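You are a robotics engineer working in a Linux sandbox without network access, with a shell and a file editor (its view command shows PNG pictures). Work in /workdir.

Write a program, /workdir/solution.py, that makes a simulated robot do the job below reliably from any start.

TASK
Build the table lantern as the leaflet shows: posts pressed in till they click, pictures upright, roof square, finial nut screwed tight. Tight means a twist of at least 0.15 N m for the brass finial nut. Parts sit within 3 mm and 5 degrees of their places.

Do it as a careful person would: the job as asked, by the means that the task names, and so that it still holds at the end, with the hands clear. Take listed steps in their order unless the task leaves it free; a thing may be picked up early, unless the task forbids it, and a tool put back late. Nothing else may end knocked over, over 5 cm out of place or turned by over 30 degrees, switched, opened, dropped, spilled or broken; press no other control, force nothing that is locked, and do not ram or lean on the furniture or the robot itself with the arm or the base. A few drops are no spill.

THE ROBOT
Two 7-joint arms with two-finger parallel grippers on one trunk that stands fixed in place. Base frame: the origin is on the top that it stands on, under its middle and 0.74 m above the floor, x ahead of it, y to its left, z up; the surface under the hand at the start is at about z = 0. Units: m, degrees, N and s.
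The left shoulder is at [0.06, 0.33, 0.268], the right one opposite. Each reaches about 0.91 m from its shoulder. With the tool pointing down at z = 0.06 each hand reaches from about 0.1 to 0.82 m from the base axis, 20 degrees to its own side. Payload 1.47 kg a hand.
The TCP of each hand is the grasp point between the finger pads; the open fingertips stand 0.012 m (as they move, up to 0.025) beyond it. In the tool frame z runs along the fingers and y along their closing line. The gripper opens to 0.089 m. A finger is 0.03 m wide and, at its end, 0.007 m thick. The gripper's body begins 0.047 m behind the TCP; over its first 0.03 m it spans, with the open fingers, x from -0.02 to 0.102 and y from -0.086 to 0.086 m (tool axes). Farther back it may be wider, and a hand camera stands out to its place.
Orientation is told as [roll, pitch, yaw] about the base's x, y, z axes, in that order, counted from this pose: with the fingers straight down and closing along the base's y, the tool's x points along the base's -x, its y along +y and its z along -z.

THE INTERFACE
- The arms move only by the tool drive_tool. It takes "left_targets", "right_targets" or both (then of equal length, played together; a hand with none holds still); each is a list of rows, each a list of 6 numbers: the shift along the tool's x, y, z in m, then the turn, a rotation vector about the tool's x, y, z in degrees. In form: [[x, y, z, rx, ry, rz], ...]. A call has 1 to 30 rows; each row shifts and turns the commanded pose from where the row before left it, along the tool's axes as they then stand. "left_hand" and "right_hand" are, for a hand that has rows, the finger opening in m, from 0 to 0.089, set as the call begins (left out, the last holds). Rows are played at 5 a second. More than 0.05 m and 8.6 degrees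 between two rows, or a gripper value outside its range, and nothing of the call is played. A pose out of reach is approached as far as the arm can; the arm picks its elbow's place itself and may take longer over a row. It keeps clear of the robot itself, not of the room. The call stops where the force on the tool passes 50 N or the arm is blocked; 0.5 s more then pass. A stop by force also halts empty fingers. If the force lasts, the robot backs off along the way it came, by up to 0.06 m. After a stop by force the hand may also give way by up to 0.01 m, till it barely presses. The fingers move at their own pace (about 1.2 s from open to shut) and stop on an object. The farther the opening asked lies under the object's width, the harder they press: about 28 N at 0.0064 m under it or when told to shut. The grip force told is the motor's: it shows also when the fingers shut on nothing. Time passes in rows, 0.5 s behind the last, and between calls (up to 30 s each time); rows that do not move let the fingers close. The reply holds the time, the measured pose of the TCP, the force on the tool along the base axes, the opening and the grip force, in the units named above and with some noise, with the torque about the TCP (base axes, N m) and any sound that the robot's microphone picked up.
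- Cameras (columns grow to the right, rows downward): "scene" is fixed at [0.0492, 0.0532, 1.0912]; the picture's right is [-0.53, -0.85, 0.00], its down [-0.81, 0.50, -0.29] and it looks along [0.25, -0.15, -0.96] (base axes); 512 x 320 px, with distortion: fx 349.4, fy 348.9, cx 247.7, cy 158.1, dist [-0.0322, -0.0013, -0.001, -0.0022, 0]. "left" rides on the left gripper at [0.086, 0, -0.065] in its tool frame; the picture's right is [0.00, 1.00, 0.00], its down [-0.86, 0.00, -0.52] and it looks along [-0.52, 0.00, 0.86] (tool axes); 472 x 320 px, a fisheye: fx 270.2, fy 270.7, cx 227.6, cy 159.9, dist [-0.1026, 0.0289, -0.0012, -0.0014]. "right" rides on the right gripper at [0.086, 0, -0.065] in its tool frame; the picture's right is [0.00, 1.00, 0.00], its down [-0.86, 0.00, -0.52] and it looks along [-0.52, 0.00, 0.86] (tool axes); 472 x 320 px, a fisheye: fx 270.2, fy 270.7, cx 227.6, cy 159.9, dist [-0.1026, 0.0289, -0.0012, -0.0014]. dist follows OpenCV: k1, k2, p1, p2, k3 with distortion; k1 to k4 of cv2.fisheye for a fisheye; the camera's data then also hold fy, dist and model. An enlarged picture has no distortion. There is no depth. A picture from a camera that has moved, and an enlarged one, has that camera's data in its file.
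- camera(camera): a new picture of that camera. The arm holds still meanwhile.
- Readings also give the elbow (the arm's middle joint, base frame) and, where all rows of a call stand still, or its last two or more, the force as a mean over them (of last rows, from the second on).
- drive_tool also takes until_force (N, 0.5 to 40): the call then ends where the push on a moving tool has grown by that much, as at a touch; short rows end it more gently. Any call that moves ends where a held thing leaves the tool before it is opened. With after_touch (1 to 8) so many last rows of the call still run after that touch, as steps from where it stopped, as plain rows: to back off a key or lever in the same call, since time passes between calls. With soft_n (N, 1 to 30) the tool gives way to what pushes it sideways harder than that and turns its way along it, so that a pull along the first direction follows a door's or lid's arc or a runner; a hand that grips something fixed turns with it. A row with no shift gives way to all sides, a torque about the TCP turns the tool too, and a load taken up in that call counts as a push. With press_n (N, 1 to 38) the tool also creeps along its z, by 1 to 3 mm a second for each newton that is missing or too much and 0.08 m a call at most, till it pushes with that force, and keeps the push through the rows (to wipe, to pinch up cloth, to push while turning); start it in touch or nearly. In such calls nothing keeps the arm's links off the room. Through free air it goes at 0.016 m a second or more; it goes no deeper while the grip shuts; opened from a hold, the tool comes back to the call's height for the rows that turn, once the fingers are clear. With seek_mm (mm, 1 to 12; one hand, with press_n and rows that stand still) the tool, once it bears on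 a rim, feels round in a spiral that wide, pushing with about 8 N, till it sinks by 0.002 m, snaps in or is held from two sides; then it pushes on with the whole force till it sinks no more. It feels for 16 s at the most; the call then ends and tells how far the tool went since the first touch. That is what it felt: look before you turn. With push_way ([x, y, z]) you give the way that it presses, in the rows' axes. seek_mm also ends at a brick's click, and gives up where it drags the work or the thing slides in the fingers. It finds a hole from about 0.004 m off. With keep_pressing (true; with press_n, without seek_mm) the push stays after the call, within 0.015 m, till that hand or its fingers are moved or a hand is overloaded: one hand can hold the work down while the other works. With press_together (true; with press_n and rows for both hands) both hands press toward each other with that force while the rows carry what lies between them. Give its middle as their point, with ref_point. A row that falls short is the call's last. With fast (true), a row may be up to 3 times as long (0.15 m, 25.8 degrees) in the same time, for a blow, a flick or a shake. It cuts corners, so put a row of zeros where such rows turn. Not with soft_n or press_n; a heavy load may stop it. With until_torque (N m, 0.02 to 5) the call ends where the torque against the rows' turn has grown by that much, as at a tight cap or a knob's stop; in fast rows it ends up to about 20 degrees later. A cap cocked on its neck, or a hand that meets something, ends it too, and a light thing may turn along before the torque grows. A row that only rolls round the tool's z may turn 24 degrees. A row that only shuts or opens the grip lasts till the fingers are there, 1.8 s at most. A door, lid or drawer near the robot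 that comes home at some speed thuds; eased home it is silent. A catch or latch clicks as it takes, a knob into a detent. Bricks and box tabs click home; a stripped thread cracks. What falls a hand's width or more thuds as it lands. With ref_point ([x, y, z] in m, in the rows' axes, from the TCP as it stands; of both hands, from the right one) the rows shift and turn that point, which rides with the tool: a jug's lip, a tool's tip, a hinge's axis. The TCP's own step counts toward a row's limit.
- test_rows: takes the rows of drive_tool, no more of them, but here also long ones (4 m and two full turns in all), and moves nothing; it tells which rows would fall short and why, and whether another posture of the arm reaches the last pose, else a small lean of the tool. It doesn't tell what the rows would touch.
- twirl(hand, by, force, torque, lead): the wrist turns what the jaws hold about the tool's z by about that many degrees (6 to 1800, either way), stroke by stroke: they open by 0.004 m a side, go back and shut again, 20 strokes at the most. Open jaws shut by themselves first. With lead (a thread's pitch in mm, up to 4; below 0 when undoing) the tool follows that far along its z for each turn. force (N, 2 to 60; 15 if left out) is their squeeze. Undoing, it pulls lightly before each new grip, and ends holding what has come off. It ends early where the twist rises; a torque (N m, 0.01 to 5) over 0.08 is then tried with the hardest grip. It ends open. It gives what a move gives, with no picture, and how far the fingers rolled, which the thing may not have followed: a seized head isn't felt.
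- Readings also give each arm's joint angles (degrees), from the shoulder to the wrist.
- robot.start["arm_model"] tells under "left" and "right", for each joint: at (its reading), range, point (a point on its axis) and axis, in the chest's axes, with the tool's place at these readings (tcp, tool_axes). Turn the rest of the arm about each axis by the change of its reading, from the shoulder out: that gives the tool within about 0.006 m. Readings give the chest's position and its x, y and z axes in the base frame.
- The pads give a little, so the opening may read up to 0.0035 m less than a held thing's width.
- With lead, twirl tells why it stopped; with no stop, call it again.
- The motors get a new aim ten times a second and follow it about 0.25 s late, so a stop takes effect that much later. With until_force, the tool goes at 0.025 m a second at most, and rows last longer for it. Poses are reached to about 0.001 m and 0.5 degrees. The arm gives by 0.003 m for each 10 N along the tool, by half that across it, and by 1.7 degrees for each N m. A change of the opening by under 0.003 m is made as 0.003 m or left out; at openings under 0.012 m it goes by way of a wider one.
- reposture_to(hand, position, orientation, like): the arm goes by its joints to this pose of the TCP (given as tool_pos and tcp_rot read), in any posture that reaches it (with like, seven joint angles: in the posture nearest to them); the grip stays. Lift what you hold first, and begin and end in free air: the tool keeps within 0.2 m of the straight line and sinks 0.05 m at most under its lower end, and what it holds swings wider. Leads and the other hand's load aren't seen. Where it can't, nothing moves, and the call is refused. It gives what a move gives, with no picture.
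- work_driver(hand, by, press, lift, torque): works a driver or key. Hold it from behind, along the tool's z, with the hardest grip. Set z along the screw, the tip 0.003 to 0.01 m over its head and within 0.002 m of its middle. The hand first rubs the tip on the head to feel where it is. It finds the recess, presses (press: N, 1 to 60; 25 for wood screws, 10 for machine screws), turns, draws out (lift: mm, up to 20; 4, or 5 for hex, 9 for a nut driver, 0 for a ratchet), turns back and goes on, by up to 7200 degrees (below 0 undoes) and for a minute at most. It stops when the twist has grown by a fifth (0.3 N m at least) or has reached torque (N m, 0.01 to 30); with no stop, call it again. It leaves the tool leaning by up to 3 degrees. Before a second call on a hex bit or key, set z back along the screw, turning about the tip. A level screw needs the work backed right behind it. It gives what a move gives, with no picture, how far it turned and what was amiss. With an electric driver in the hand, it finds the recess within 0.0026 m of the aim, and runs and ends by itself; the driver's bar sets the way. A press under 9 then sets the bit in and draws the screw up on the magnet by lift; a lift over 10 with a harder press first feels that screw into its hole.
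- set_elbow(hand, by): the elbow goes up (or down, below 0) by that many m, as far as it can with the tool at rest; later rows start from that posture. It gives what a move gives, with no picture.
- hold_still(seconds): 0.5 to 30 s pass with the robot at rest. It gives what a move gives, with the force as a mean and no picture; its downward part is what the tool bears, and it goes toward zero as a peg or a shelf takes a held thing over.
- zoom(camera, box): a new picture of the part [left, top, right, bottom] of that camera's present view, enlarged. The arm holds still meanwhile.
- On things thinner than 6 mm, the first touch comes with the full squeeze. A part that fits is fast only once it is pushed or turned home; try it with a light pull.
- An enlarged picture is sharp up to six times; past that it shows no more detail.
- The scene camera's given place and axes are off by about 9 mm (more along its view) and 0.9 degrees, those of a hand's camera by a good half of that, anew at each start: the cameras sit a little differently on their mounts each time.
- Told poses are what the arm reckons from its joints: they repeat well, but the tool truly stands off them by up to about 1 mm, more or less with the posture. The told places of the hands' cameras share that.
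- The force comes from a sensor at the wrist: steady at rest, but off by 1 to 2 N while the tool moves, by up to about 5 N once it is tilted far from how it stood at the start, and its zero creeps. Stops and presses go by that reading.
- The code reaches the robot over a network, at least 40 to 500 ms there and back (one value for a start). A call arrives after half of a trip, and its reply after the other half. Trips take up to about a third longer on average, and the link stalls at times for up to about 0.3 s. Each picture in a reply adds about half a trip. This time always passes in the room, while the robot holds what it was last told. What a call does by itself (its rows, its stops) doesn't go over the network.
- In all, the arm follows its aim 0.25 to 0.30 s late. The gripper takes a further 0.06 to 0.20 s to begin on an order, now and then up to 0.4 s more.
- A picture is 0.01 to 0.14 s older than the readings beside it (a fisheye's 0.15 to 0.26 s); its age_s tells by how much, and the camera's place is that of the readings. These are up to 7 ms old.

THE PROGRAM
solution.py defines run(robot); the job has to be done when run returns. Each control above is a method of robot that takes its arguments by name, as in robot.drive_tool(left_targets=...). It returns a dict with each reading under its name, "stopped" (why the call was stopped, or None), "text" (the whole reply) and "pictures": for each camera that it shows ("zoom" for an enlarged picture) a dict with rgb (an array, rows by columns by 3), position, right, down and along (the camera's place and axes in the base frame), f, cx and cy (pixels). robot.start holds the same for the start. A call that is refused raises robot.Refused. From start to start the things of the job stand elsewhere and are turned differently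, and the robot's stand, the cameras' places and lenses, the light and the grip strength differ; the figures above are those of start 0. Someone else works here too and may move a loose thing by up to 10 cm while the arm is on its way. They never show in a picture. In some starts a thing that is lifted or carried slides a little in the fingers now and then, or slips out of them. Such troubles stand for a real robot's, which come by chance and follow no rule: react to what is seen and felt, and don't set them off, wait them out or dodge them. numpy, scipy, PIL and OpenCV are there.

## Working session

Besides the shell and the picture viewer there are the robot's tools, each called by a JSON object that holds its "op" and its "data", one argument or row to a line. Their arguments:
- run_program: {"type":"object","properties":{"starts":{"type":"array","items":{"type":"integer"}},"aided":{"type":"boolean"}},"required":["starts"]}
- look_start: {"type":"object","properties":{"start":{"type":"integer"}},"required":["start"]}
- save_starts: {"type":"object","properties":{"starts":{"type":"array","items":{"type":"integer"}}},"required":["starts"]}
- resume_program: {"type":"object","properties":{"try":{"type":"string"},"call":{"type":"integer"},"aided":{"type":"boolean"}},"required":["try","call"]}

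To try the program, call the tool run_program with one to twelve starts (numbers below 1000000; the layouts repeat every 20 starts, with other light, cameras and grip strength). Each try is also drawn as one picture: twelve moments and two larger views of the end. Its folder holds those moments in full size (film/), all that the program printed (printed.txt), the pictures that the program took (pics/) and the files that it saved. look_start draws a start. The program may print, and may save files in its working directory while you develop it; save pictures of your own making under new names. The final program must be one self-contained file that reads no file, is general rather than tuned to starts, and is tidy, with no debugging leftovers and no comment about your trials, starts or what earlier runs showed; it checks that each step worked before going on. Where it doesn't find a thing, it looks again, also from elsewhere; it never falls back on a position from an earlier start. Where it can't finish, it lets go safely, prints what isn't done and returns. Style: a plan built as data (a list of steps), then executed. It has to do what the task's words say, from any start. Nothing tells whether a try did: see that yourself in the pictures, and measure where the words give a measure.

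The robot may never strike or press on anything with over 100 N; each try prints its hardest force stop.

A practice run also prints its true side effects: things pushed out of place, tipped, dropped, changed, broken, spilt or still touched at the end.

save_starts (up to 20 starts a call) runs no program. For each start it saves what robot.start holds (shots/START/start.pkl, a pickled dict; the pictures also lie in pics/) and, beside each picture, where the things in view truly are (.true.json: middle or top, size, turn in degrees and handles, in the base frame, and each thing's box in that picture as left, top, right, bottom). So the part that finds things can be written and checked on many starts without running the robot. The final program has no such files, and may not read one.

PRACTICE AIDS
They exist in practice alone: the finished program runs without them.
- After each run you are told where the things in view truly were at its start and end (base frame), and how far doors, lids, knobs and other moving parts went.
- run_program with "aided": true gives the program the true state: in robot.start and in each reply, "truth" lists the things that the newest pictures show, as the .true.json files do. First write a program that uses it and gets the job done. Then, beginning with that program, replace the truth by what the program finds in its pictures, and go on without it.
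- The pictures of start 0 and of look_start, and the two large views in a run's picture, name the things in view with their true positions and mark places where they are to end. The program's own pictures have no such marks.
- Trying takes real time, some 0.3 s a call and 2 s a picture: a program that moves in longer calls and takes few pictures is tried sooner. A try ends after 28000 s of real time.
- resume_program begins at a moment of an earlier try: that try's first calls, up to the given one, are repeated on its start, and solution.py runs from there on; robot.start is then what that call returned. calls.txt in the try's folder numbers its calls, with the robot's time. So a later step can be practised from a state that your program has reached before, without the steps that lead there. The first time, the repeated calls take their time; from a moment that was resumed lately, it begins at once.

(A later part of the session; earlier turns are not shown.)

```bash
cd /workdir && cat dev/src/e_job*
```

```text
# ---------------------------------------------------------------- the job

# width: between the fingers; grip: height of the TCP on the part; gap: opening for the approach;
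# period: the turn after which the part is the same; aside: how far it is held aside to see the lantern;
# tilts: about how it may come to rest after a fall, in degrees
Kind = namedtuple("Kind", "name shape width grip gap period aside tilts")
KINDS = {kind.name: kind for kind in [
    Kind("socket", SOCKET, 0.046, 0.0405, 0.070, 15 * DEG, 0, (0, 25, 90, 180)),
    Kind("candle", CANDLE, 0.037, 0.060, 0.060, 15 * DEG, 0, (0, 20, 90)),
    Kind("post", POST, 0.018, 0.134, 0.040, QUARTER, 0, (0, 7)),
    Kind("panel", PANEL, 0.0036, 0.127, 0.024, np.pi, 0, (0, 12, 24)),
    Kind("frame", FRAME, 0.006, 0.047, 0.030, QUARTER, 0.05, (0, 12, 24)),
    Kind("roof", ROOF, 0.030, 0.054, 0.055, QUARTER, 0.08, (0, 12, 24, 38)),
    Kind("nut", NUT, 0.026, 0.028, 0.050, 15 * DEG, 0, (0, 90, 124)),
]}

# seat: the part's place on the base; entry: how far above it the part first meets the lantern;
# loose: how far above it the part may lie before it is fastened
Step = namedtuple("Step", "name kind seat entry loose fasten")

Grasp = namedtuple("Grasp", "cost item hand penalty tool")

# Where the hands look for things: x, y and the wrist's twist in degrees. The last is for looking again.
STATIONS = {"left": [(0.33, 0.0, 50), (0.27, 0.22, 100), (0.36, -0.05, 215), (0.40, 0.18, 175)],
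            "right": [(0.34, -0.18, 50), (0.30, -0.42, 95), (0.38, -0.25, 200), (0.48, -0.50, 150)]}
# Views of the base for calibrating a camera: twist in degrees, distance, pitch in degrees.
CLOSE_VIEWS = [(230, 0.29, 0), (170, 0.29, 20), (110, 0.30, 0), (50, 0.40, 0)]
# How far the tool may lean toward its camera's side on a part, in degrees, and what that costs.
LEANS = {0: 0, 15: 0.0065, -15: 0.007, 25: 0.011}
# How a round part that lies is taken to stand it up: how far from its foot, and with what lean in degrees.
LYING = {SOCKET: (0.017, 0), CANDLE: (0.022, 20), NUT: (0.015, 10)}
# Where a part that meets a rim is tried next.
TAPS = np.vstack([(0, 0), ring(1.0 * MM, 0, 5)[[0, 2, 4, 1, 3], :2], ring(2.2 * MM, 0, 9)[:, :2]])
ATTEMPTS = 7


def lies(pose):
    return lean_of(pose) > 55 * DEG


def grasp_on(kind, yaw, lean):
    """The tool's pose on a part; the fingertips reach no lower on it for leaning."""
    height = kind.grip + 0.015 * abs(np.sin(lean)) - fingertip(kind.width) * (1 - np.cos(lean))
    return flat(z=height, yaw=yaw) @ pose_of(turn=(0, -lean, 0)) @ DOWN


def grasp_across(kind, pose, lean, turn):
    """The tool's pose across a round part that lies; unless turned, with the part's top toward the camera."""
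    yaw = np.arctan2(-pose[1, 2], -pose[0, 2]) + turn
    tool = flat(*carry(pose, (0, 0, LYING[kind.shape][0])), yaw) @ pose_of(turn=(0, -lean, 0)) @ DOWN
    ground = carry(pose, kind.shape.points)[:, 2].min()
    spare = carry(tool, gripper_corners(kind.width)[:4])[:, 2].min() - 2.5 * MM - (ground if ground > 8 * MM else 0)
    return tool @ flat(z=spare / np.cos(lean))


class Job:
    """The two hands, and what is known of the table and of the lantern."""

    def __init__(self, robot):
        self.robot = robot
        self.hands = [Hand(robot, "right"), Hand(robot, "left")]
        self.lots, self.missing = dict(LOTS), set(LOTS)
        self.base = flat()              # pose of the lantern's base
        self.built = []                 # Items on the base, in its frame
        self.surveys, self.surveyed = 0, False
        self.far, self.right = 0.7, -0.7    # x and y up to which the table is known to be free of walls
        self.stray = None               # where the step's part was last known, if it has gone astray
        self.tried = []                 # tool poses already chosen in this step
        self.needed = 0.55              # the share of a thing's edges that has to show where it is expected

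    def lantern(self, levels=(-1, 1)):
        items = [Item(BASE, flat()), *self.built]
        newest = [item for item in items if item.shape is items[-1].shape]
        return Item(Group(items, levels, items[:1] if len(items) < 4 else newest), self.base)

    def loose(self, but=None):
        return [item for name, lot in self.lots.items() if name not in self.missing for item in lot if item is not but]

    def seat_under(self, step, pose):
        """The step's seat, turned to match, if a part at that pose already lies on it."""
        offset = inverse(self.base @ step.seat) @ pose
        twist = 0 if step.kind.shape in ROUND else wrap(yaw_of(offset), step.kind.period)
        if apart(offset, flat()) < 4 * MM and abs(offset[2, 3]) < step.loose + 5 * MM:
            if lean_of(offset) < 4 * DEG and abs(twist) < 2.5 * DEG:
                return step.seat @ flat(yaw=yaw_of(offset) - twist)
        return None

    def obstacles(self, places, reach, but=None, above=-1):
        """Points of the things that stand within reach of any of the places, seen from above."""
        points = np.vstack([carry(pose, shape.skin) for shape, pose in [self.lantern(), *self.loose(but)]])
        near = np.any([np.hypot(*(points[:, :2] - place[:2, 3]).T) < reach for place in places], axis=0)
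        return np.vstack([points[near & (points[:, 2] > above)], (0, 0, -1)])

    def clear_of_walls(self, tool, opening=OPEN):
        x, y, _ = carry(tool, gripper_corners(opening)).T
        return x.max() < self.far + 0.02 and y.min() > self.right - 0.02

    # ------------------------------------------------------------ getting about

    def floor(self, hand, goal):
        """A height that clears everything on the way to the goal."""
        reach = 0.03 + max(0.05, hand.load.shape.radius if hand.load else 0)
        tallest = self.obstacles([hand.aim, *hand.arc(hand.aim, goal)], reach)[:, 2].max()
        return max(tallest, 0.183, self.lantern().shape.top) + 0.03

    def route(self, hand, goal):
        return hand.route(goal, self.floor(hand, goal))

    def free(self, hand):
        """Gets an arm going that is stuck: a step toward its easy reach, and the elbow back over the arm."""
        polar = hand.polar(hand.aim)
        polar[:3] += np.clip(0.33 - polar[0], -0.04, 0.04), 0, 0.04
        high = hand.aim[2, 3] - hand.hang(hand.aim) > self.obstacles([hand.aim], 0.25)[:, 2].max() + 0.05
        if high:
            hand.unwind()
        hand.move(hand.from_polar(polar), until_force=6)

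    def park(self, hand):
        twist = np.clip(hand.polar(hand.aim)[3], 60 * DEG, 200 * DEG)
        goal = hand.from_polar([0.33, hand.side * 50 * DEG, 0.38, twist, 0, 0, 0])
        for _ in range(3):
            if apart(hand.pose, goal) > 0.03 and not hand.follow(self.route(hand, goal)):
                if hand.pose[2, 3] - hand.hang(hand.pose) > self.floor(hand, goal) - 0.02:
                    hand.follow(hand.arc(hand.aim, goal))
                if apart(hand.pose, goal) > 0.03:
                    self.free(hand)
        hand.raise_elbow()
        if apart(hand.pose, goal) < 0.03 and hand.drift() > 35 * DEG:
            hand.unwind()

    def make_way(self, hand):
        for other in self.hands:
            if other is not hand:
                self.park(other)

    def travel(self, hand, goal, opening=None):
        self.make_way(hand)
        if not hand.follow(self.route(hand, goal) + [goal] * 2, opening):
            slipped = "left the tool" in hand.stopped
            raise Trouble(f"the {hand.name} hand " + ("lost its load" if slipped else "did not get where it was sent"))

    # ------------------------------------------------------------ finding things

    def eye(self, hand, point, distance, twist, pitch=0):
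        """Takes the camera to where it sees the point, with an easier twist of the wrist if need be."""
        self.make_way(hand)
        twists = [twist + ease * (120 - twist) for ease in (0, 0.25, 0.5, 1)] + [70, 35]
        goals = [hand.eyeing(point, distance, twist * DEG, pitch * DEG) for twist in twists]
        for goal in filter(self.clear_of_walls, goals):
            if hand.reaches(self.route(hand, goal)):
                hand.follow(self.route(hand, goal) + [goal] * 2, OPEN)
                return

    def overview(self, hand):
        """Wide pictures of the hand's side of the table, from other places each time."""
        views = []
        aside = 0.04 * min(self.surveys, 1) * np.array([np.cos(2 * self.surveys), np.sin(2 * self.surveys), 0])
        for x, y, twist in STATIONS[hand.name][:4 if self.surveys else 3]:
            self.eye(hand, [x, y, 0] + aside, 0.5, twist, 20)
            views.append(hand.look())
        return views

    def calibrate(self, hand, wide):
        """Finds how the hand's camera sits, from views of the base from several sides."""
        views, top = [], self.base @ flat(z=BASE.top)
        for twist, distance, pitch in CLOSE_VIEWS:
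            self.eye(hand, top[:3, 3], distance, twist, pitch)
            views.append(hand.look(carry(self.base, BASE.points), 0.02))
        spans = {X: 0.02, Y: 0.02, Z: 0.012, YAW: 5 * DEG}
        fits = [fit([view], Item(BASE, self.base), spans, (), top) for view in views + wide]
        good = [(view, found.pose) for view, found in zip(views + wide, fits) if found.score > 0.5 and found.count > 100]
        if sum(view in views for view, _ in good) < 3:
            raise Lost("the base is not where it was")
        mount, base, borne = calibrate(*zip(*good))
        if borne < 0.75:
            raise Lost("the views of the base do not agree")
        hand.mount, hand.calibrated, self.base = mount, True, base
        for view in wide:
            view.set_mount(mount)

    def survey(self, step):
        """Finds the lantern and all that still lies on the table."""
        wide = {hand: self.overview(hand) for hand in self.hands if not hand.load}
        self.surveys += 1
        views = sum(wide.values(), [])
        survey = Survey(views)
        merit, (lantern,) = survey.find([self.lantern()], [])
        if merit < 0.9:
            raise Lost("the lantern's base was not found")
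        self.base = lantern.pose
        for hand in reversed(wide):
            if not hand.calibrated:
                self.calibrate(hand, wide[hand])
                survey = Survey(views)
        if self.stray is not None:
            self.lots[step.kind.name] = []
        taken = [self.lantern()]
        for name, lot in self.lots.items():
            merit, items = survey.find(lot, taken) if lot else (0, lot)
            if merit > 1.0:
                self.lots[name] = items
                self.missing.discard(name)
            elif lot and name == step.kind.name and self.surveys > 1:
                self.lots[name], self.stray = [], lot[0].pose
            taken += [] if name in self.missing else self.lots[name]
        x, y, _ = np.vstack([carry(pose, shape.points) for shape, pose in taken]).T
        self.far, self.right = max(self.far, x.max()), min(self.right, y.min())
        if self.stray is not None:
            self.search(step, views)
        self.surveyed = True

    def search(self, step, wide):
        """Finds a part that has fallen, by close looks at its seat and at the places where its colour shows."""
        kind, seat = step.kind, self.base @ step.seat
        known = [Item(shape, self.base @ pose) for shape, pose in [Item(BASE, flat()), *self.built]] + self.loose()
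        masked = [item for item in known if item.shape.top > 0.05 or item.shape.colour == kind.shape.colour]
        places = [place for place in Survey(wide, masked).strays(kind, self.stray)
                  if self.clear_of_walls(flat(*place[:2, 3]) @ DOWN, kind.gap)
                  and 0.12 < min(hand.polar(place)[0] for hand in self.hands) < 0.66]
        places = [seat] * int(apart(self.stray, seat) < 0.08) + places[:3]
        reach, fits = 0.03 + max(kind.shape.radius, kind.shape.top / 2), [Fit(seat, 0, 0)]
        for place in (flat(*place[:3, 3]) for place in places):
            hand, views = min(self.hands, key=lambda hand: abs(hand.polar(place)[0] - 0.38)), []
            for twist in np.array([50, 130, 210]) + 20 * (self.surveys % 3):
                self.eye(hand, carry(place, (0, 0, 0.02)), 0.38, twist)
                views.append(hand.look(carry(place, drum((reach, 0), (reach / 2, kind.shape.top))), 0))
            fits.append(locate(views, kind, place, known))
            if 0.45 < fits[-1].score < 0.7:
                middle = carry(fits[-1].pose, (0, 0, kind.shape.top / 2))
                fits.append(locate(views, kind, flat(*middle[:2], place[2, 3]), known))
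            if fits[-1].score > 0.7 and fits[-1].count > 60:
                break
        best = max(fits, key=lambda found: found.score * (found.count > 60))
        if best.score < 0.45:
            raise Lost(f"the {kind.name} was not found")
        self.lots[kind.name], self.stray = [Item(kind.shape, best.pose)], best.pose
        self.missing.discard(kind.name)

    # ------------------------------------------------------------ taking a part

    def awkwardness(self, hand, tool, room):
        """The cost of a tool pose: nearness to things, turn of the wrist, and having been tried."""
        twist = hand.polar(tool)[3]
        if not 25 * DEG < twist < 335 * DEG:
            return np.inf
        repeats = sum(apart(tool, old) < 0.02 and abs(yaw_of(inverse(old) @ tool)) < 40 * DEG for old in self.tried)
        return ((abs(twist - hand.polar(hand.aim)[3]) + abs(twist - 150 * DEG)) * MM + 0.006 * repeats
                + max(0, 0.012 - room) * (1 if room else 3) + hand.strain(tool))

    def tool_poses(self, step, item):
        """Poses of the tool on the item that would do for the step, each with a penalty."""
        kind = step.kind
        if lies(item.pose):
            if kind.shape not in LYING:
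                return []
            ways = [(LYING[kind.shape][1], 0, 0), (0, np.pi, 0.02), (15, np.pi, 0.025), (-15, np.pi, 0.03)]
            return [(grasp_across(kind, item.pose, lean * DEG, turn), penalty) for lean, turn, penalty in ways]
        leans = LEANS if self.seat_under(step, item.pose) is None else [0]
        grasps = [(grasp_on(kind, yaw, lean * DEG), lean) for lean in leans for yaw in np.arange(0, 359 * DEG, kind.period)]
        return [(item.pose @ grasp, LEANS[lean] * (2 if kind.shape is NUT else 1)) for grasp, lean in grasps
                if carry(step.seat @ grasp, gripper_corners(kind.width))[:, 2].min() >= BASE.top]

    def grasps(self, step, item):
        """The ways to take the item for the step that leave room for the hand."""
        kind, seat = step.kind, self.base @ step.seat
        obstacles = self.obstacles([item.pose], 0.3, item)
        on_stud = (np.hypot(*(obstacles[:, :2] - item.pose[:2, 3]).T) < 0.012) & (obstacles[:, 2] > 0.2)
        obstacles = obstacles[~on_stud]
        seated = self.seat_under(step, item.pose) is not None
        height = max(0.213, self.lantern().shape.top + 0.03) + kind.grip
< truncated lines 271-307 >
...traight(above, grasp.tool, 0.04)):
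                self.tried.append(grasp.tool)
                return grasp
        raise Lost(f"no {step.kind.name} is within reach")

    def measure(self, hand, kind, item, above):
        """Fits a part from close above. A panel shows only its edge from there, so it is also seen from aside."""
        spans, views = {X: 0.012, Y: 0.012}, []
        if kind.shape not in ROUND or lies(item.pose):
            spans[YAW] = 6 * DEG
        if kind.shape is PANEL:
            spans[ROLL] = 3 * DEG
            sides = [above @ pose_of((0, y, 0)) for y in (-0.045, 0.045)]
            self.travel(hand, min(sides, key=lambda side: abs(hand.polar(side)[0] - 0.35)), kind.gap)
            views.append(hand.look(carry(item.pose, kind.shape.points), 0.015))
            hand.move(above, rest=2)
        else:
            self.travel(hand, above, kind.gap)
        views.append(hand.look(carry(item.pose, kind.shape.points), 0.015))
        frame = upright(item.pose @ flat(z=min(kind.shape.top, kind.grip + 0.02)))
        found = fit(views, item, spans, [self.lantern(), *self.loose(item)], frame)
        if found.score < self.needed:
            raise Lost(f"the {kind.name} is not where it was")
        return found.pose

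    def seize(self, hand, kind, item, tool):
        """Closes the hand on a part, at a tool pose that is corrected by a close look."""
        grasp = inverse(item.pose) @ tool
        place = self.measure(hand, kind, item, self.approach(kind, tool, 0.04))
        hand.move(self.approach(kind, place @ grasp))
        if not hand.move(place @ grasp, until_force=6):
            raise Lost(f"the fingers met something on the way to the {kind.name}")
        hand.grip(0)
        if not hand.holds(kind.width):
            hand.grip(kind.gap)
            raise Lost(f"the fingers did not close on the {kind.name}")
        x, _, z = carry(inverse(hand.pose) @ place, grasp[:3, 3])
        hand.load, hand.origin = Item(kind.shape, pose_of((x, 0, z)) @ inverse(grasp)), place

    def take(self, step):
        _, item, hand, _, tool = self.choose(step)
        self.seize(hand, step.kind, item, tool)
        self.lots = {name: [other for other in lot if other is not item] for name, lot in self.lots.items()}
        self.stray = None
        return hand

    def stand_up(self, hand, kind):
        """Sets a part that was taken lying down on a free spot, so nearly upright that it settles on its foot.

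        If it is held the wrong way round for that, it is laid there, to be taken again.
        """
        hand.move(raised(hand.aim, 0.03), 0.008)
        rights = hand.load.pose[0, 2] > 0
        turn = [np.pi, 0, 55 * DEG, 0] if rights else [QUARTER, *hand.polar(hand.origin @ inverse(hand.load.pose))[4:]]
        tools = [hand.from_polar([radius, hand.side * bearing * DEG, 0.03, *turn])
                 for radius in (0.47, 0.53) for bearing in range(10, -61, -10)]
        obstacles = self.obstacles(tools, 0.35)
        rooms = [min(0.08, hand.room(tool, OPEN, obstacles)) for tool in tools]
        if max(rooms) < 0.025:
            raise Trouble(f"there is no room to stand the {kind.name} up")
        tool = tools[np.argmax(rooms)]
        self.park(hand)
        self.travel(hand, raised(tool, hand.hang(tool) - 0.01))
        hand.sink(0.03, 4)
        if not hand.holds(kind.width):
            raise Trouble(f"the {kind.name} slipped out of the fingers")
        pose = self.release(hand, kind).pose
        self.stray = flat(*pose[:2, 3]) if rights else pose
        self.lots[kind.name] = [Item(kind.shape, self.stray)]

    # ------------------------------------------------------------ putting it in

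    def lookout(self, hand, step, seat):
        """An upright tool pose near the seat, from which the camera sees both the load and the lantern."""
        tool = self.base @ seat @ inverse(hand.load.pose)
        lookout = raised(upright(tool @ DOWN), step.entry + 0.035) @ flat(x=step.kind.aside) @ DOWN
        if lean_of(tool @ DOWN) > 5 * DEG:
            return raised(lookout, max(0, self.floor(hand, lookout) + hand.hang(lookout) - lookout[2, 3]))
        return lookout

    def choose_seat(self, hand, step):
        """Of the part's equal turns on its seat, the one that suits the hand best."""
        obstacles = self.obstacles([self.base @ step.seat], 0.3, above=0.05)

        def tool_at(seat):
            return self.base @ seat @ inverse(hand.load.pose)

        def cost(seat):
            cramp = 0.14 + step.kind.shape.radius - hand.polar(self.lookout(hand, step, seat))[0]
            room = hand.room(raised(tool_at(seat), -0.016), step.kind.gap, obstacles)
            return self.awkwardness(hand, tool_at(seat), room) + 0.3 * max(0, cramp)

        def reached(seat):
            lookout = self.lookout(hand, step, seat)
            return hand.reaches(self.route(hand, lookout) + hand.arc(lookout, tool_at(seat)))

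        seats = sorted((step.seat @ flat(yaw=yaw) for yaw in np.arange(0, 359 * DEG, step.kind.period)), key=cost)
        self.make_way(hand)
        seat = next((seat for seat in seats[:12] if cost(seat) < cost(seats[0]) + 0.02 and reached(seat)), seats[0])
        self.tried.append(tool_at(seat))
        return seat

    def check_load(self, hand, kind):
        """Measures how the part sits in the fingers, with more play if it is not about where it was taken."""
        if not hand.holds(kind.width):
            raise Trouble(f"the {kind.name} slipped out of the fingers")
        view = hand.look(carry(hand.held().pose, kind.shape.points), 0.012)
        slender, wide = kind.shape in (POST, PANEL), kind.shape in (FRAME, ROOF)
        view.in_front = [] if slender else view.in_front
        grasp = inverse(hand.load.pose)
        yaw = yaw_of(grasp @ DOWN)
        body = Item(Group([Item(kind.shape, flat(yaw=-yaw))]), hand.held().pose @ flat(z=-0.008, yaw=yaw))
        spans = {X: 0.4 * MM if slender or kind.shape is NUT else 2 * MM, Y: 1.5 * MM, Z: 0.015}
        spans.update({PITCH: 2 * DEG} if slender else {YAW: 3 * DEG} if wide else {})
        frame = body.pose @ flat(z=kind.grip)
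        found = fit([view], body, spans, (), frame)
        for more in [{YAW: 30 * DEG}] * wide + [{X: 5 * MM, PITCH: 8 * DEG}]:
            if found.score < 0.65:
                other = fit([view], body, {**spans, **more}, (), frame)
                found = other if other.score > found.score + 0.12 else found
        if found.score > 0.45:
            seen = inverse(hand.pose) @ found.pose @ flat(yaw=-yaw)
            seen[1, 3] = (seen[1, 3] + hand.load.pose[1, 3]) / 2
            if slender and lean_of(grasp @ seen) < 2 * DEG:
                seen[:3, :3] = hand.load.pose[:3, :3]
            hand.load = Item(kind.shape, seen)

    def check_lantern(self, hand, level):
        """Measures where the lantern stands, by its edges at about the given height."""
        lantern = self.lantern((min(level, 0.185) - 0.02, level + 0.02))
        view = hand.look(carry(self.base, block(0.068, 0.068, min(level, 0.185), level)), 0.005)
        found = fit([view], lantern, {X: 6 * MM, Y: 6 * MM, YAW: 2 * DEG}, [*self.loose(), hand.held()], raised(self.base, level))
        if found.score < self.needed:
            raise Lost("the lantern is not where it was")
        self.base = found.pose

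    def put(self, hand, step):
        """Brings the held part to its seat. Returns the seat, turned as the part lies on it."""
        hand.move(raised(hand.aim, 0.03), 0.008)
        seat = self.choose_seat(hand, step)
        lookout = self.lookout(hand, step, seat)
        if step.kind.aside:
            # A wide part comes near the shoulder only with the elbow up, which turns the shoulder's bulge away.
            self.travel(hand, hand.out_to(lookout, 0.33))
            hand.raise_elbow()
        self.travel(hand, lookout)
        self.check_load(hand, step.kind)
        self.check_lantern(hand, step.seat[2, 3] + step.entry)
        over = raised(self.base @ seat @ inverse(hand.load.pose), step.entry + 0.03)
        if lean_of(over @ DOWN) > 5 * DEG:
            self.travel(hand, over)
        elif step.kind.aside:
            hand.move(over)
        if not self.insert(hand, self.base @ seat, step.entry, step.loose):
            raise Trouble(f"the {step.name} does not go in")
        return seat

    @staticmethod
    def insert(hand, target, entry, loose):
        """Lowers the held part on its target, feeling round for the way in where it meets a rim."""
        goal = target @ inverse(hand.load.pose)
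        if not hand.move(raised(goal, entry + 6 * MM), 0.01):
            return False
        for tap, shift in enumerate(TAPS):
            if tap:
                hand.follow([raised(hand.aim, 3 * MM), shifted(goal, (*shift, hand.aim[2, 3] - goal[2, 3] + 3 * MM))])
            for force in (4, 9):
                hand.sink(hand.gap(target) + 0.02, force, 0.005 if entry > 0.05 else 0.004)
                if not hand.touched or hand.opening < 1.5 * MM:
                    return False
                if hand.gap(target) < loose:
                    return hand.gap(target) > -8 * MM
                if tap and hand.gap(target) > entry - 1 * MM:
                    break
        return False

    @staticmethod
    def release(hand, kind):
        """Opens the hand and lifts it off the part, which it returns."""
        item = hand.held()
        hand.grip(kind.gap)
        hand.load = None
        hand.move(raised(hand.aim, kind.shape.top - kind.grip + 0.08), 0.025, rest=2)
        return item

    def stays(self, hand, item):
        """Whether a part that was let go shows square on its seat, from where the hand is or else from aside."""
        shape, pose = item
        spans = {X: 4 * MM, Y: 4 * MM, **({} if shape in ROUND else {YAW: 5 * DEG})}
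        for twist in (None, 70, 160):
            if twist:
                self.eye(hand, carry(pose, (0, 0, shape.top)), 0.25, twist)
            view = hand.look(carry(pose, shape.points), 0.01)
            found = fit([view], item, spans, [self.lantern()], raised(pose, shape.top))
            if found.score > 0.42 and (shape is not ROOF or abs(yaw_of(inverse(pose) @ found.pose)) < 3 * DEG):
                return True
        return False

    # ------------------------------------------------------------ steps and their troubles

    def attempt(self, step):
        """One go at a step. Tells whether it is done."""
        if not self.surveyed:
            self.survey(step)
        hand, seat = next((hand for hand in self.hands if hand.load), None), None
        if hand is None:
            hand = self.take(step)
            seat = self.seat_under(step, hand.origin)
        if lies(hand.origin):
            self.stand_up(hand, step.kind)
            return False
        if seat is None:
            seat = self.put(hand, step)
        fastened = step.fasten(hand, self.base @ seat)
        item = self.release(hand, step.kind)
        if not fastened:
            self.lots[step.kind.name] = [item]
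        elif step.fasten is settle and not self.stays(hand, Item(item.shape, self.base @ seat)):
            self.stray = item.pose
            raise Lost(f"the {step.name} does not show on its seat")
        else:
            self.built.append(Item(item.shape, seat))
        return fastened

    def carry_out(self, step):
        self.tried, last = [], Trouble(f"the {step.name} could not be fitted")
        for attempt in range(ATTEMPTS):
            self.needed = 0.42 if attempt else 0.55
            try:
                if self.attempt(step):
                    return
            except Trouble as trouble:
                print(f"{step.name}: {trouble}")
                self.recover(step, trouble)
                last = trouble
        raise last

    def recover(self, step, trouble):
        self.surveyed &= not isinstance(trouble, Lost)
        for hand in self.hands:
            if hand.load:
                hand.rest(1.5)
            if hand.load and not hand.holds(step.kind.width):
                self.stray, self.surveyed, hand.load = hand.held().pose, False, None
            if not hand.load or hand.drift() > 55 * DEG:
                self.park(hand)

    def finish(self):
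        """Puts back whatever is still held, and takes the hands away."""
        for hand in self.hands:
            if hand.load:
                self.make_way(hand)
                hand.follow(self.route(hand, raised(hand.origin @ inverse(hand.load.pose), 0.05)))
                self.insert(hand, hand.origin, 0.035, 0.004)
                hand.grip(hand.opening + 0.02)
                hand.load = None
        for hand in self.hands:
            self.park(hand)


def settle(hand, seat):
    """Presses a part that lies loose down on its seat."""
    hand.sink(0.02, 9, 0.002)
    if hand.gap(seat) > 4 * MM:
        raise Trouble("the part does not settle")
    return True


def click(hand, seat):
    """Presses a post in, harder each time and from straight above its hole, till it is heard to click."""
    height = hand.gap(seat)
    for force in (19, 19, 25, 33):
        if not hand.clicked:
            hand.sink(0.006 + force * 0.5 * MM, force, 0.002)
        if hand.clicked:
            return True
        hand.move(shifted(hand.aim, (*(seat - hand.aim)[:2, 3], 0)), 0.002, until_force=12)
    slide = inverse(hand.pose)[:3, :3] @ (0, 0, height - hand.gap(seat))
    hand.load = Item(POST, shifted(hand.load.pose, slide))
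    raise Trouble("the post does not click")


def screw(hand, seat):
    """Turns the nut down its thread, which takes an upright hand. Tells whether it got tight."""
    if lean_of(hand.pose @ DOWN) > 4 * DEG:
        return False
    if hand.gap(seat) > 7.5 * MM:
        hand.sink(0.012, 4, 0.002)
    return any(hand.twirl(1800, 0.25) and hand.gap(seat) < 3 * MM for _ in range(4))


PLAN = [
    Step("socket", KINDS["socket"], flat(z=0.014), 0.016, 0.004, settle),
    Step("candle", KINDS["candle"], flat(z=0.018), 0.030, 0.004, settle),
    *[Step(f"post {k + 1}", KINDS["post"], flat(0.05 * i, 0.05 * j, 0.016), 0.014, 0.005, click)
      for k, (i, j) in enumerate(CORNERS)],
    *[Step(f"panel {k + 1}", KINDS["panel"], flat(yaw=k * QUARTER) @ flat(0, 0.05, 0.030), 0.153, 0.004, settle)
      for k in range(4)],
    Step("top frame", KINDS["frame"], flat(z=0.170), 0.013, 0.004, settle),
    Step("roof", KINDS["roof"], flat(z=0.186), 0.056, 0.004, settle),
    Step("finial nut", KINDS["nut"], flat(z=0.230), 0.012, 0.009, screw),
]


def run(robot):
    job, steps = Job(robot), list(PLAN)
    try:
        for hand in job.hands[::-1]:
            job.park(hand)
        while steps:
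            job.carry_out(steps[0])
            steps.pop(0)
        print("The lantern is built.")
    except (Trouble, robot.Refused) as trouble:
        print(f"Stopped, as {trouble}. Not done: {', '.join(step.name for step in steps)}.")
    job.finish()
```

```bash
cd /workdir && sed -n 268,310p dev/src/e_job.py; cat dev/src/d_hand.py
```

```text
        obstacles = obstacles[~on_stud]
        seated = self.seat_under(step, item.pose) is not None
        height = max(0.213, self.lantern().shape.top + 0.03) + kind.grip
        for tool, penalty in self.tool_poses(step, item):
            if (carry(tool, gripper_corners(kind.width))[:, 2].min() < 0 or lean_of(tool @ DOWN) > 45 * DEG
                    or not self.clear_of_walls(tool, kind.gap)):
                continue
            stops = [raised(tool, height - tool[2, 3]), flat(*seat[:2, 3], height) @ DOWN, raised(seat, kind.grip) @ DOWN]
            for hand in self.hands:
                room = hand.room(tool, kind.gap, obstacles)
                cost = (self.awkwardness(hand, tool, room) + max(map(hand.strain, stops))
                        + 0.05 * max(np.hypot(*(stop[:2, 3] - hand.shoulder)) for stop in stops)
                        + 0.01 * apart(hand.pose, seat) + penalty)
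                if (room > 1 * MM or seated) and np.isfinite(cost):
                    yield Grasp(cost, item, hand, penalty, tool)

    @staticmethod
    def approach(kind, tool, extra=0.0):
        """The tool pose drawn back till the fingers are clear of the part."""
        return tool @ flat(z=kind.grip - kind.shape.top - 0.035 - extra)

    def choose(self, step):
        """The best way to take a part for the step that the arm can reach."""
        items = self.lots.get(step.kind.name) if self.stray is not None else self.loose()
        items = [item for item in items if item.shape is step.kind.shape]
        if not items:
            raise Lost(f"the {step.kind.name} was not found")
        tests = Counter()
        for grasp in sorted((grasp for item in items for grasp in self.grasps(step, item)), key=lambda grasp: grasp.cost):
            hand, above = grasp.hand, self.approach(step.kind, grasp.tool, 0.04)
            tests[hand, grasp.penalty] += 1
            if tests[hand, grasp.penalty] > 3:
                continue
            self.make_way(hand)
            hand.raise_elbow()
            if hand.drift() > 55 * DEG:
                self.park(hand)
            if hand.opening > step.kind.gap + 4 * MM:
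                hand.grip(step.kind.gap)
            if hand.reaches(self.route(hand, above) + hand.straight(above, grasp.tool, 0.04)):
                self.tried.append(grasp.tool)
                return grasp
        raise Lost(f"no {step.kind.name} is within reach")
# ---------------------------------------------------------------- a hand

STILL = [0.0] * 6
OPEN = 0.089


class Hand:
    """One arm with its gripper and its camera."""

    def __init__(self, robot, name):
        self.robot, self.name = robot, name
        self.side = 1 if name == "left" else -1
        self.shoulder = np.array([0.06, 0.33 * self.side])
        self.mount, self.calibrated = np.zeros(6), False
        self.clicked = False            # whether a click was heard since the fingers last moved
        self.read(robot.start)
        self.aim, self.readings = self.pose, 1
        picture = robot.start["pictures"][name]
        axes = Rotation.from_matrix(np.column_stack([picture["right"], picture["down"], picture["along"]]))
        self.lens = View(picture, pose_of(picture["position"], axes.as_rotvec()), self.mount)
        self.camera = inverse(self.pose) @ self.lens.told
        self.load = None                # what it holds, as an Item in the tool's frame
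        self.origin = None              # where that lay

    def read(self, reply):
        turn = Rotation.from_euler("xyz", reply[self.name + "_tcp_rot"], degrees=True).as_rotvec()
        self.pose = pose_of(reply[self.name + "_tool_pos"], turn) @ DOWN
        self.opening = reply[self.name + "_opening"]
        self.joints = np.array(reply[self.name + "_joint angles"]) * DEG
        self.force = np.array(reply[self.name + "_force"])
        self.stopped = reply["stopped"] or ""
        self.touched = "as much as was asked" in self.stopped
        self.clicked |= "snap" in reply["text"] or "click" in reply["text"]

    def held(self):
        return Item(self.load.shape, self.pose @ self.load.pose)

    def holds(self, width):
        return max(width - 3.5 * MM, 1.5 * MM) < self.opening < width + 2.5 * MM

    def gap(self, target):
        """How far the held part is above the target."""
        return self.held().pose[2, 3] - target[2, 3]

    def polar(self, tool):
        """A tool pose as radius, bearing and height from the shoulder, the wrist's twist, and the lean."""
        x, y = tool[:2, 3] - self.shoulder
        bearing, yaw = np.arctan2(y, x), yaw_of(tool @ DOWN)
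        twist = self.side * (yaw - bearing) % (2 * np.pi)
        return np.array([np.hypot(x, y), bearing, tool[2, 3], twist, *turn_of(flat(yaw=-yaw) @ tool @ DOWN)])

    def from_polar(self, polar):
        radius, bearing, z, twist = polar[:4]
        x, y = self.shoulder + radius * np.array([np.cos(bearing), np.sin(bearing)])
        return flat(x, y, z, bearing + self.side * twist) @ pose_of(turn=polar[4:]) @ DOWN

    def out_to(self, tool, radius):
        """The tool pose, moved out from the shoulder to at least that radius."""
        polar = self.polar(tool)
        return self.from_polar([max(polar[0], radius), *polar[1:]])

    def arc(self, start, goal, step=0.04):
        """Poses from start to goal that swing round the shoulder and keep the wrist within its range."""
        a, b = self.polar(start), self.polar(goal)
        if abs(wrap(a[3])) < 45 * DEG and np.allclose(start[:3, :3], self.aim[:3, :3]):
            a[3] = wrap(a[3]) + 2 * np.pi * (self.joints[6] > 0)
        d = b - a
        length = np.linalg.norm([d[0], d[1] * max(a[0], b[0]), d[2]])
        turning = np.hypot(d[1] + self.side * d[3], np.linalg.norm(d[4:]))
        count = int(np.ceil(max(length / step, turning / (7.5 * DEG), 1)))
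        return [self.from_polar(a + d * k / count) for k in range(1, count + 1)]

    @staticmethod
    def straight(start, goal, step=0.02):
        shift, turn = goal[:3, 3] - start[:3, 3], turn_of(inverse(start) @ goal)
        count = int(np.ceil(max(np.linalg.norm(shift) / step, np.linalg.norm(turn) / (5 * DEG), 1)))
        return [shifted(start, shift * k / count) @ pose_of(turn=turn * k / count) for k in range(1, count + 1)]

    def rows_along(self, path):
        steps = [inverse(a) @ b for a, b in zip([self.aim] + path, path)]
        return [[*map(float, step[:3, 3]), *map(float, turn_of(step) / DEG)] for step in steps]

    def follow(self, path, opening=None, **options):
        """Drives the tool through the poses. Tells whether it got to the last one.

        The rows count from the commanded pose, which is not told: `aim` keeps track of it.
        """
        if opening is not None:
            options[self.name + "_hand"] = float(np.clip(opening, 0, OPEN))
        for first in range(0, len(path), 30):
            start, part = self.aim, path[first:first + 30]
            self.read(self.robot.drive_tool(**{self.name + "_targets": self.rows_along(part)}, **options))
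            if self.touched:
                way = part[-1][:3, 3] - start[:3, 3]
                self.aim = shifted(start, way * (way @ (self.pose - start)[:3, 3]) / (way @ way))
                return False
            miss = inverse(part[-1]) @ self.pose
            if self.stopped or np.linalg.norm(miss[:3, 3]) > 6 * MM or np.linalg.norm(turn_of(miss)) > 2 * DEG:
                self.aim, self.readings = self.pose, 1
                return False
            self.aim, self.readings = part[-1], self.readings + 1
            if np.linalg.norm(self.force) < 3:
                share = 1 / min(self.readings, 6)
                self.aim = self.aim @ pose_of(miss[:3, 3] * share * 1.3, turn_of(miss) * share)
        return True

    def move(self, goal, step=0.02, rest=0, **options):
        return self.follow(self.straight(self.aim, goal, step) + [goal] * rest, **options)

    def sink(self, depth, force, step=0.004):
        """Goes straight down until the push grows by `force`, by `depth` at the most."""
        self.move(raised(self.aim, -depth), step, until_force=force)

    def hang(self, tool):
        """How far the gripper and what it holds reach below the TCP, at a tool pose."""
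        points = [gripper_corners(0.012), gripper_corners(self.opening)]
        points += [carry(self.load.pose, self.load.shape.points)] if self.load else []
        return -(np.vstack(points) @ tool[2, :3]).min()

    def room(self, tool, opening, points):
        """How far the points stay from the gripper and from the wrist's housing, at a tool pose."""
        x, y, z = carry(inverse(tool), points).T
        gaps = [np.linalg.norm(np.maximum([np.maximum(back - x, x - front), np.abs(y) - side, z - end], 0), axis=0).min()
                for back, front, side, end in gripper_boxes(opening)]
        wrist = carry(tool, (0, 0, -0.247))
        outward = np.cross(tool[:3, 2], np.cross([*(wrist[:2] - self.shoulder), 0], tool[:3, 2]))
        housing = wrist - 0.076 * outward / np.linalg.norm(outward)
        return max(0, min(*gaps, np.linalg.norm(points - housing, axis=1).min() - 0.065))

    def strain(self, tool):
        """How far a tool pose lies outside the arm's easy reach."""
        wrist = tool[:3, 3] - 0.247 * tool[:3, 2]
        span = np.hypot(np.hypot(*(wrist[:2] - self.shoulder)) - 0.076, wrist[2] - 0.268)
        return max(0, span - 0.61, 0.14 - span, 0.21 - np.hypot(*(wrist[:2] - self.shoulder * [1, -1])))

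    def route(self, goal, floor):
        """Poses that lead to the goal: up, across with everything above the height `floor`, and down."""
        if apart(self.aim, goal) < 3 * MM and np.linalg.norm(turn_of(inverse(self.aim) @ goal)) < 2 * DEG:
            return self.straight(self.aim, goal, 0.03)
        height = floor + max(self.hang(pose) for pose in [self.aim, *self.arc(self.aim, goal)])
        up, over = (raised(pose, max(0, height - pose[2, 3])) for pose in (self.aim, goal))
        rise = self.straight(self.aim, up, 0.03) if up[2, 3] > self.aim[2, 3] + 2 * MM else []
        return rise + self.arc(up, over) + self.straight(over, goal, 0.03)

    def reaches(self, path):
        """Whether the arm can follow the path."""
        path = path[::-1][::max(1, len(path) // 8)][::-1]
        return "fall short" not in self.robot.test_rows(**{self.name + "_targets": self.rows_along(path)})["text"]

    def grip(self, opening):
        self.follow([self.aim] * 2, opening)
        self.clicked = False

    def rest(self, seconds=0.5):
        self.read(self.robot.hold_still(seconds=seconds))

    def twirl(self, degrees, torque):
        """Screws on what lies between the fingers. Tells whether the twist rose to the torque."""
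        self.read(self.robot.twirl(hand=self.name, by=degrees, force=15, torque=torque, lead=1.0))
        self.aim, self.readings = self.pose, 1
        return "rose to the torque" in self.stopped

    def drift(self):
        """How far the elbow has drifted to a side, where the arm soon meets its limits."""
        return max(abs(self.joints[2]), 0.8 * abs(self.joints[0] + self.side * self.polar(self.pose)[1]))

    def raise_elbow(self):
        """Brings an elbow that has drifted aside back up, with the tool at rest."""
        if self.drift() > 25 * DEG:
            self.read(self.robot.set_elbow(hand=self.name, by=0.3))

    def unwind(self):
        """Takes the arm back to its usual posture, which swings the tool about a little."""
        _, bearing, _, twist = self.polar(self.pose)[:4] / DEG
        turn = Rotation.from_matrix((self.pose @ DOWN)[:3, :3]).as_euler("xyz", degrees=True)
        posture = [float(-self.side * bearing), -29, 0, 127, 0, 82, float(twist - 180)]
        with contextlib.suppress(self.robot.Refused):
            self.read(self.robot.reposture_to(hand=self.name, position=self.pose[:3, 3].tolist(),
                                              orientation=turn.tolist(), like=posture))
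            self.aim, self.readings = self.pose, 1

    def eyeing(self, point, distance, twist, pitch=0.0, off_axis=10 * DEG):
        """A tool pose from which the camera sees the point, `off_axis` away from the fingers."""
        bearing = np.arctan2(*(point[:2] - self.shoulder)[::-1])
        tool = flat(yaw=bearing + self.side * twist) @ pose_of(turn=(0, pitch, 0)) @ DOWN
        sight = carry(tool @ self.camera, distance * np.array([0, -np.sin(off_axis), np.cos(off_axis)]))
        return shifted(tool, point - sight)

    def view_from(self, tool):
        """The camera's model for a tool pose, good for projecting only."""
        self.lens.told = tool @ self.camera
        self.lens.set_mount(self.mount)
        return self.lens

    def look(self, points=None, margin=0.01):
        """A picture, enlarged to the given points if there are any."""
        if points is None:
            picture = self.robot.camera(camera=self.name)["pictures"][self.name]
        else:
            lens = self.view_from(self.pose)
            pixels = np.clip(lens.project(points), 0, lens.size)
            half = max(30, np.ptp(pixels, axis=0).max() / 2 + margin / lens.pixel_size(points.mean(axis=0)))
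            half = np.minimum(half, lens.size / 2)
            middle = np.clip((pixels.min(axis=0) + pixels.max(axis=0)) / 2, half, lens.size - half)
            box = [int(v) for v in (*(middle - half), *(middle + half))]
            picture = self.robot.zoom(camera=self.name, box=box)["pictures"]["zoom"]
        return View(picture, self.pose @ self.camera, self.mount, [Item(finger_shape(self.opening), self.pose)])
```

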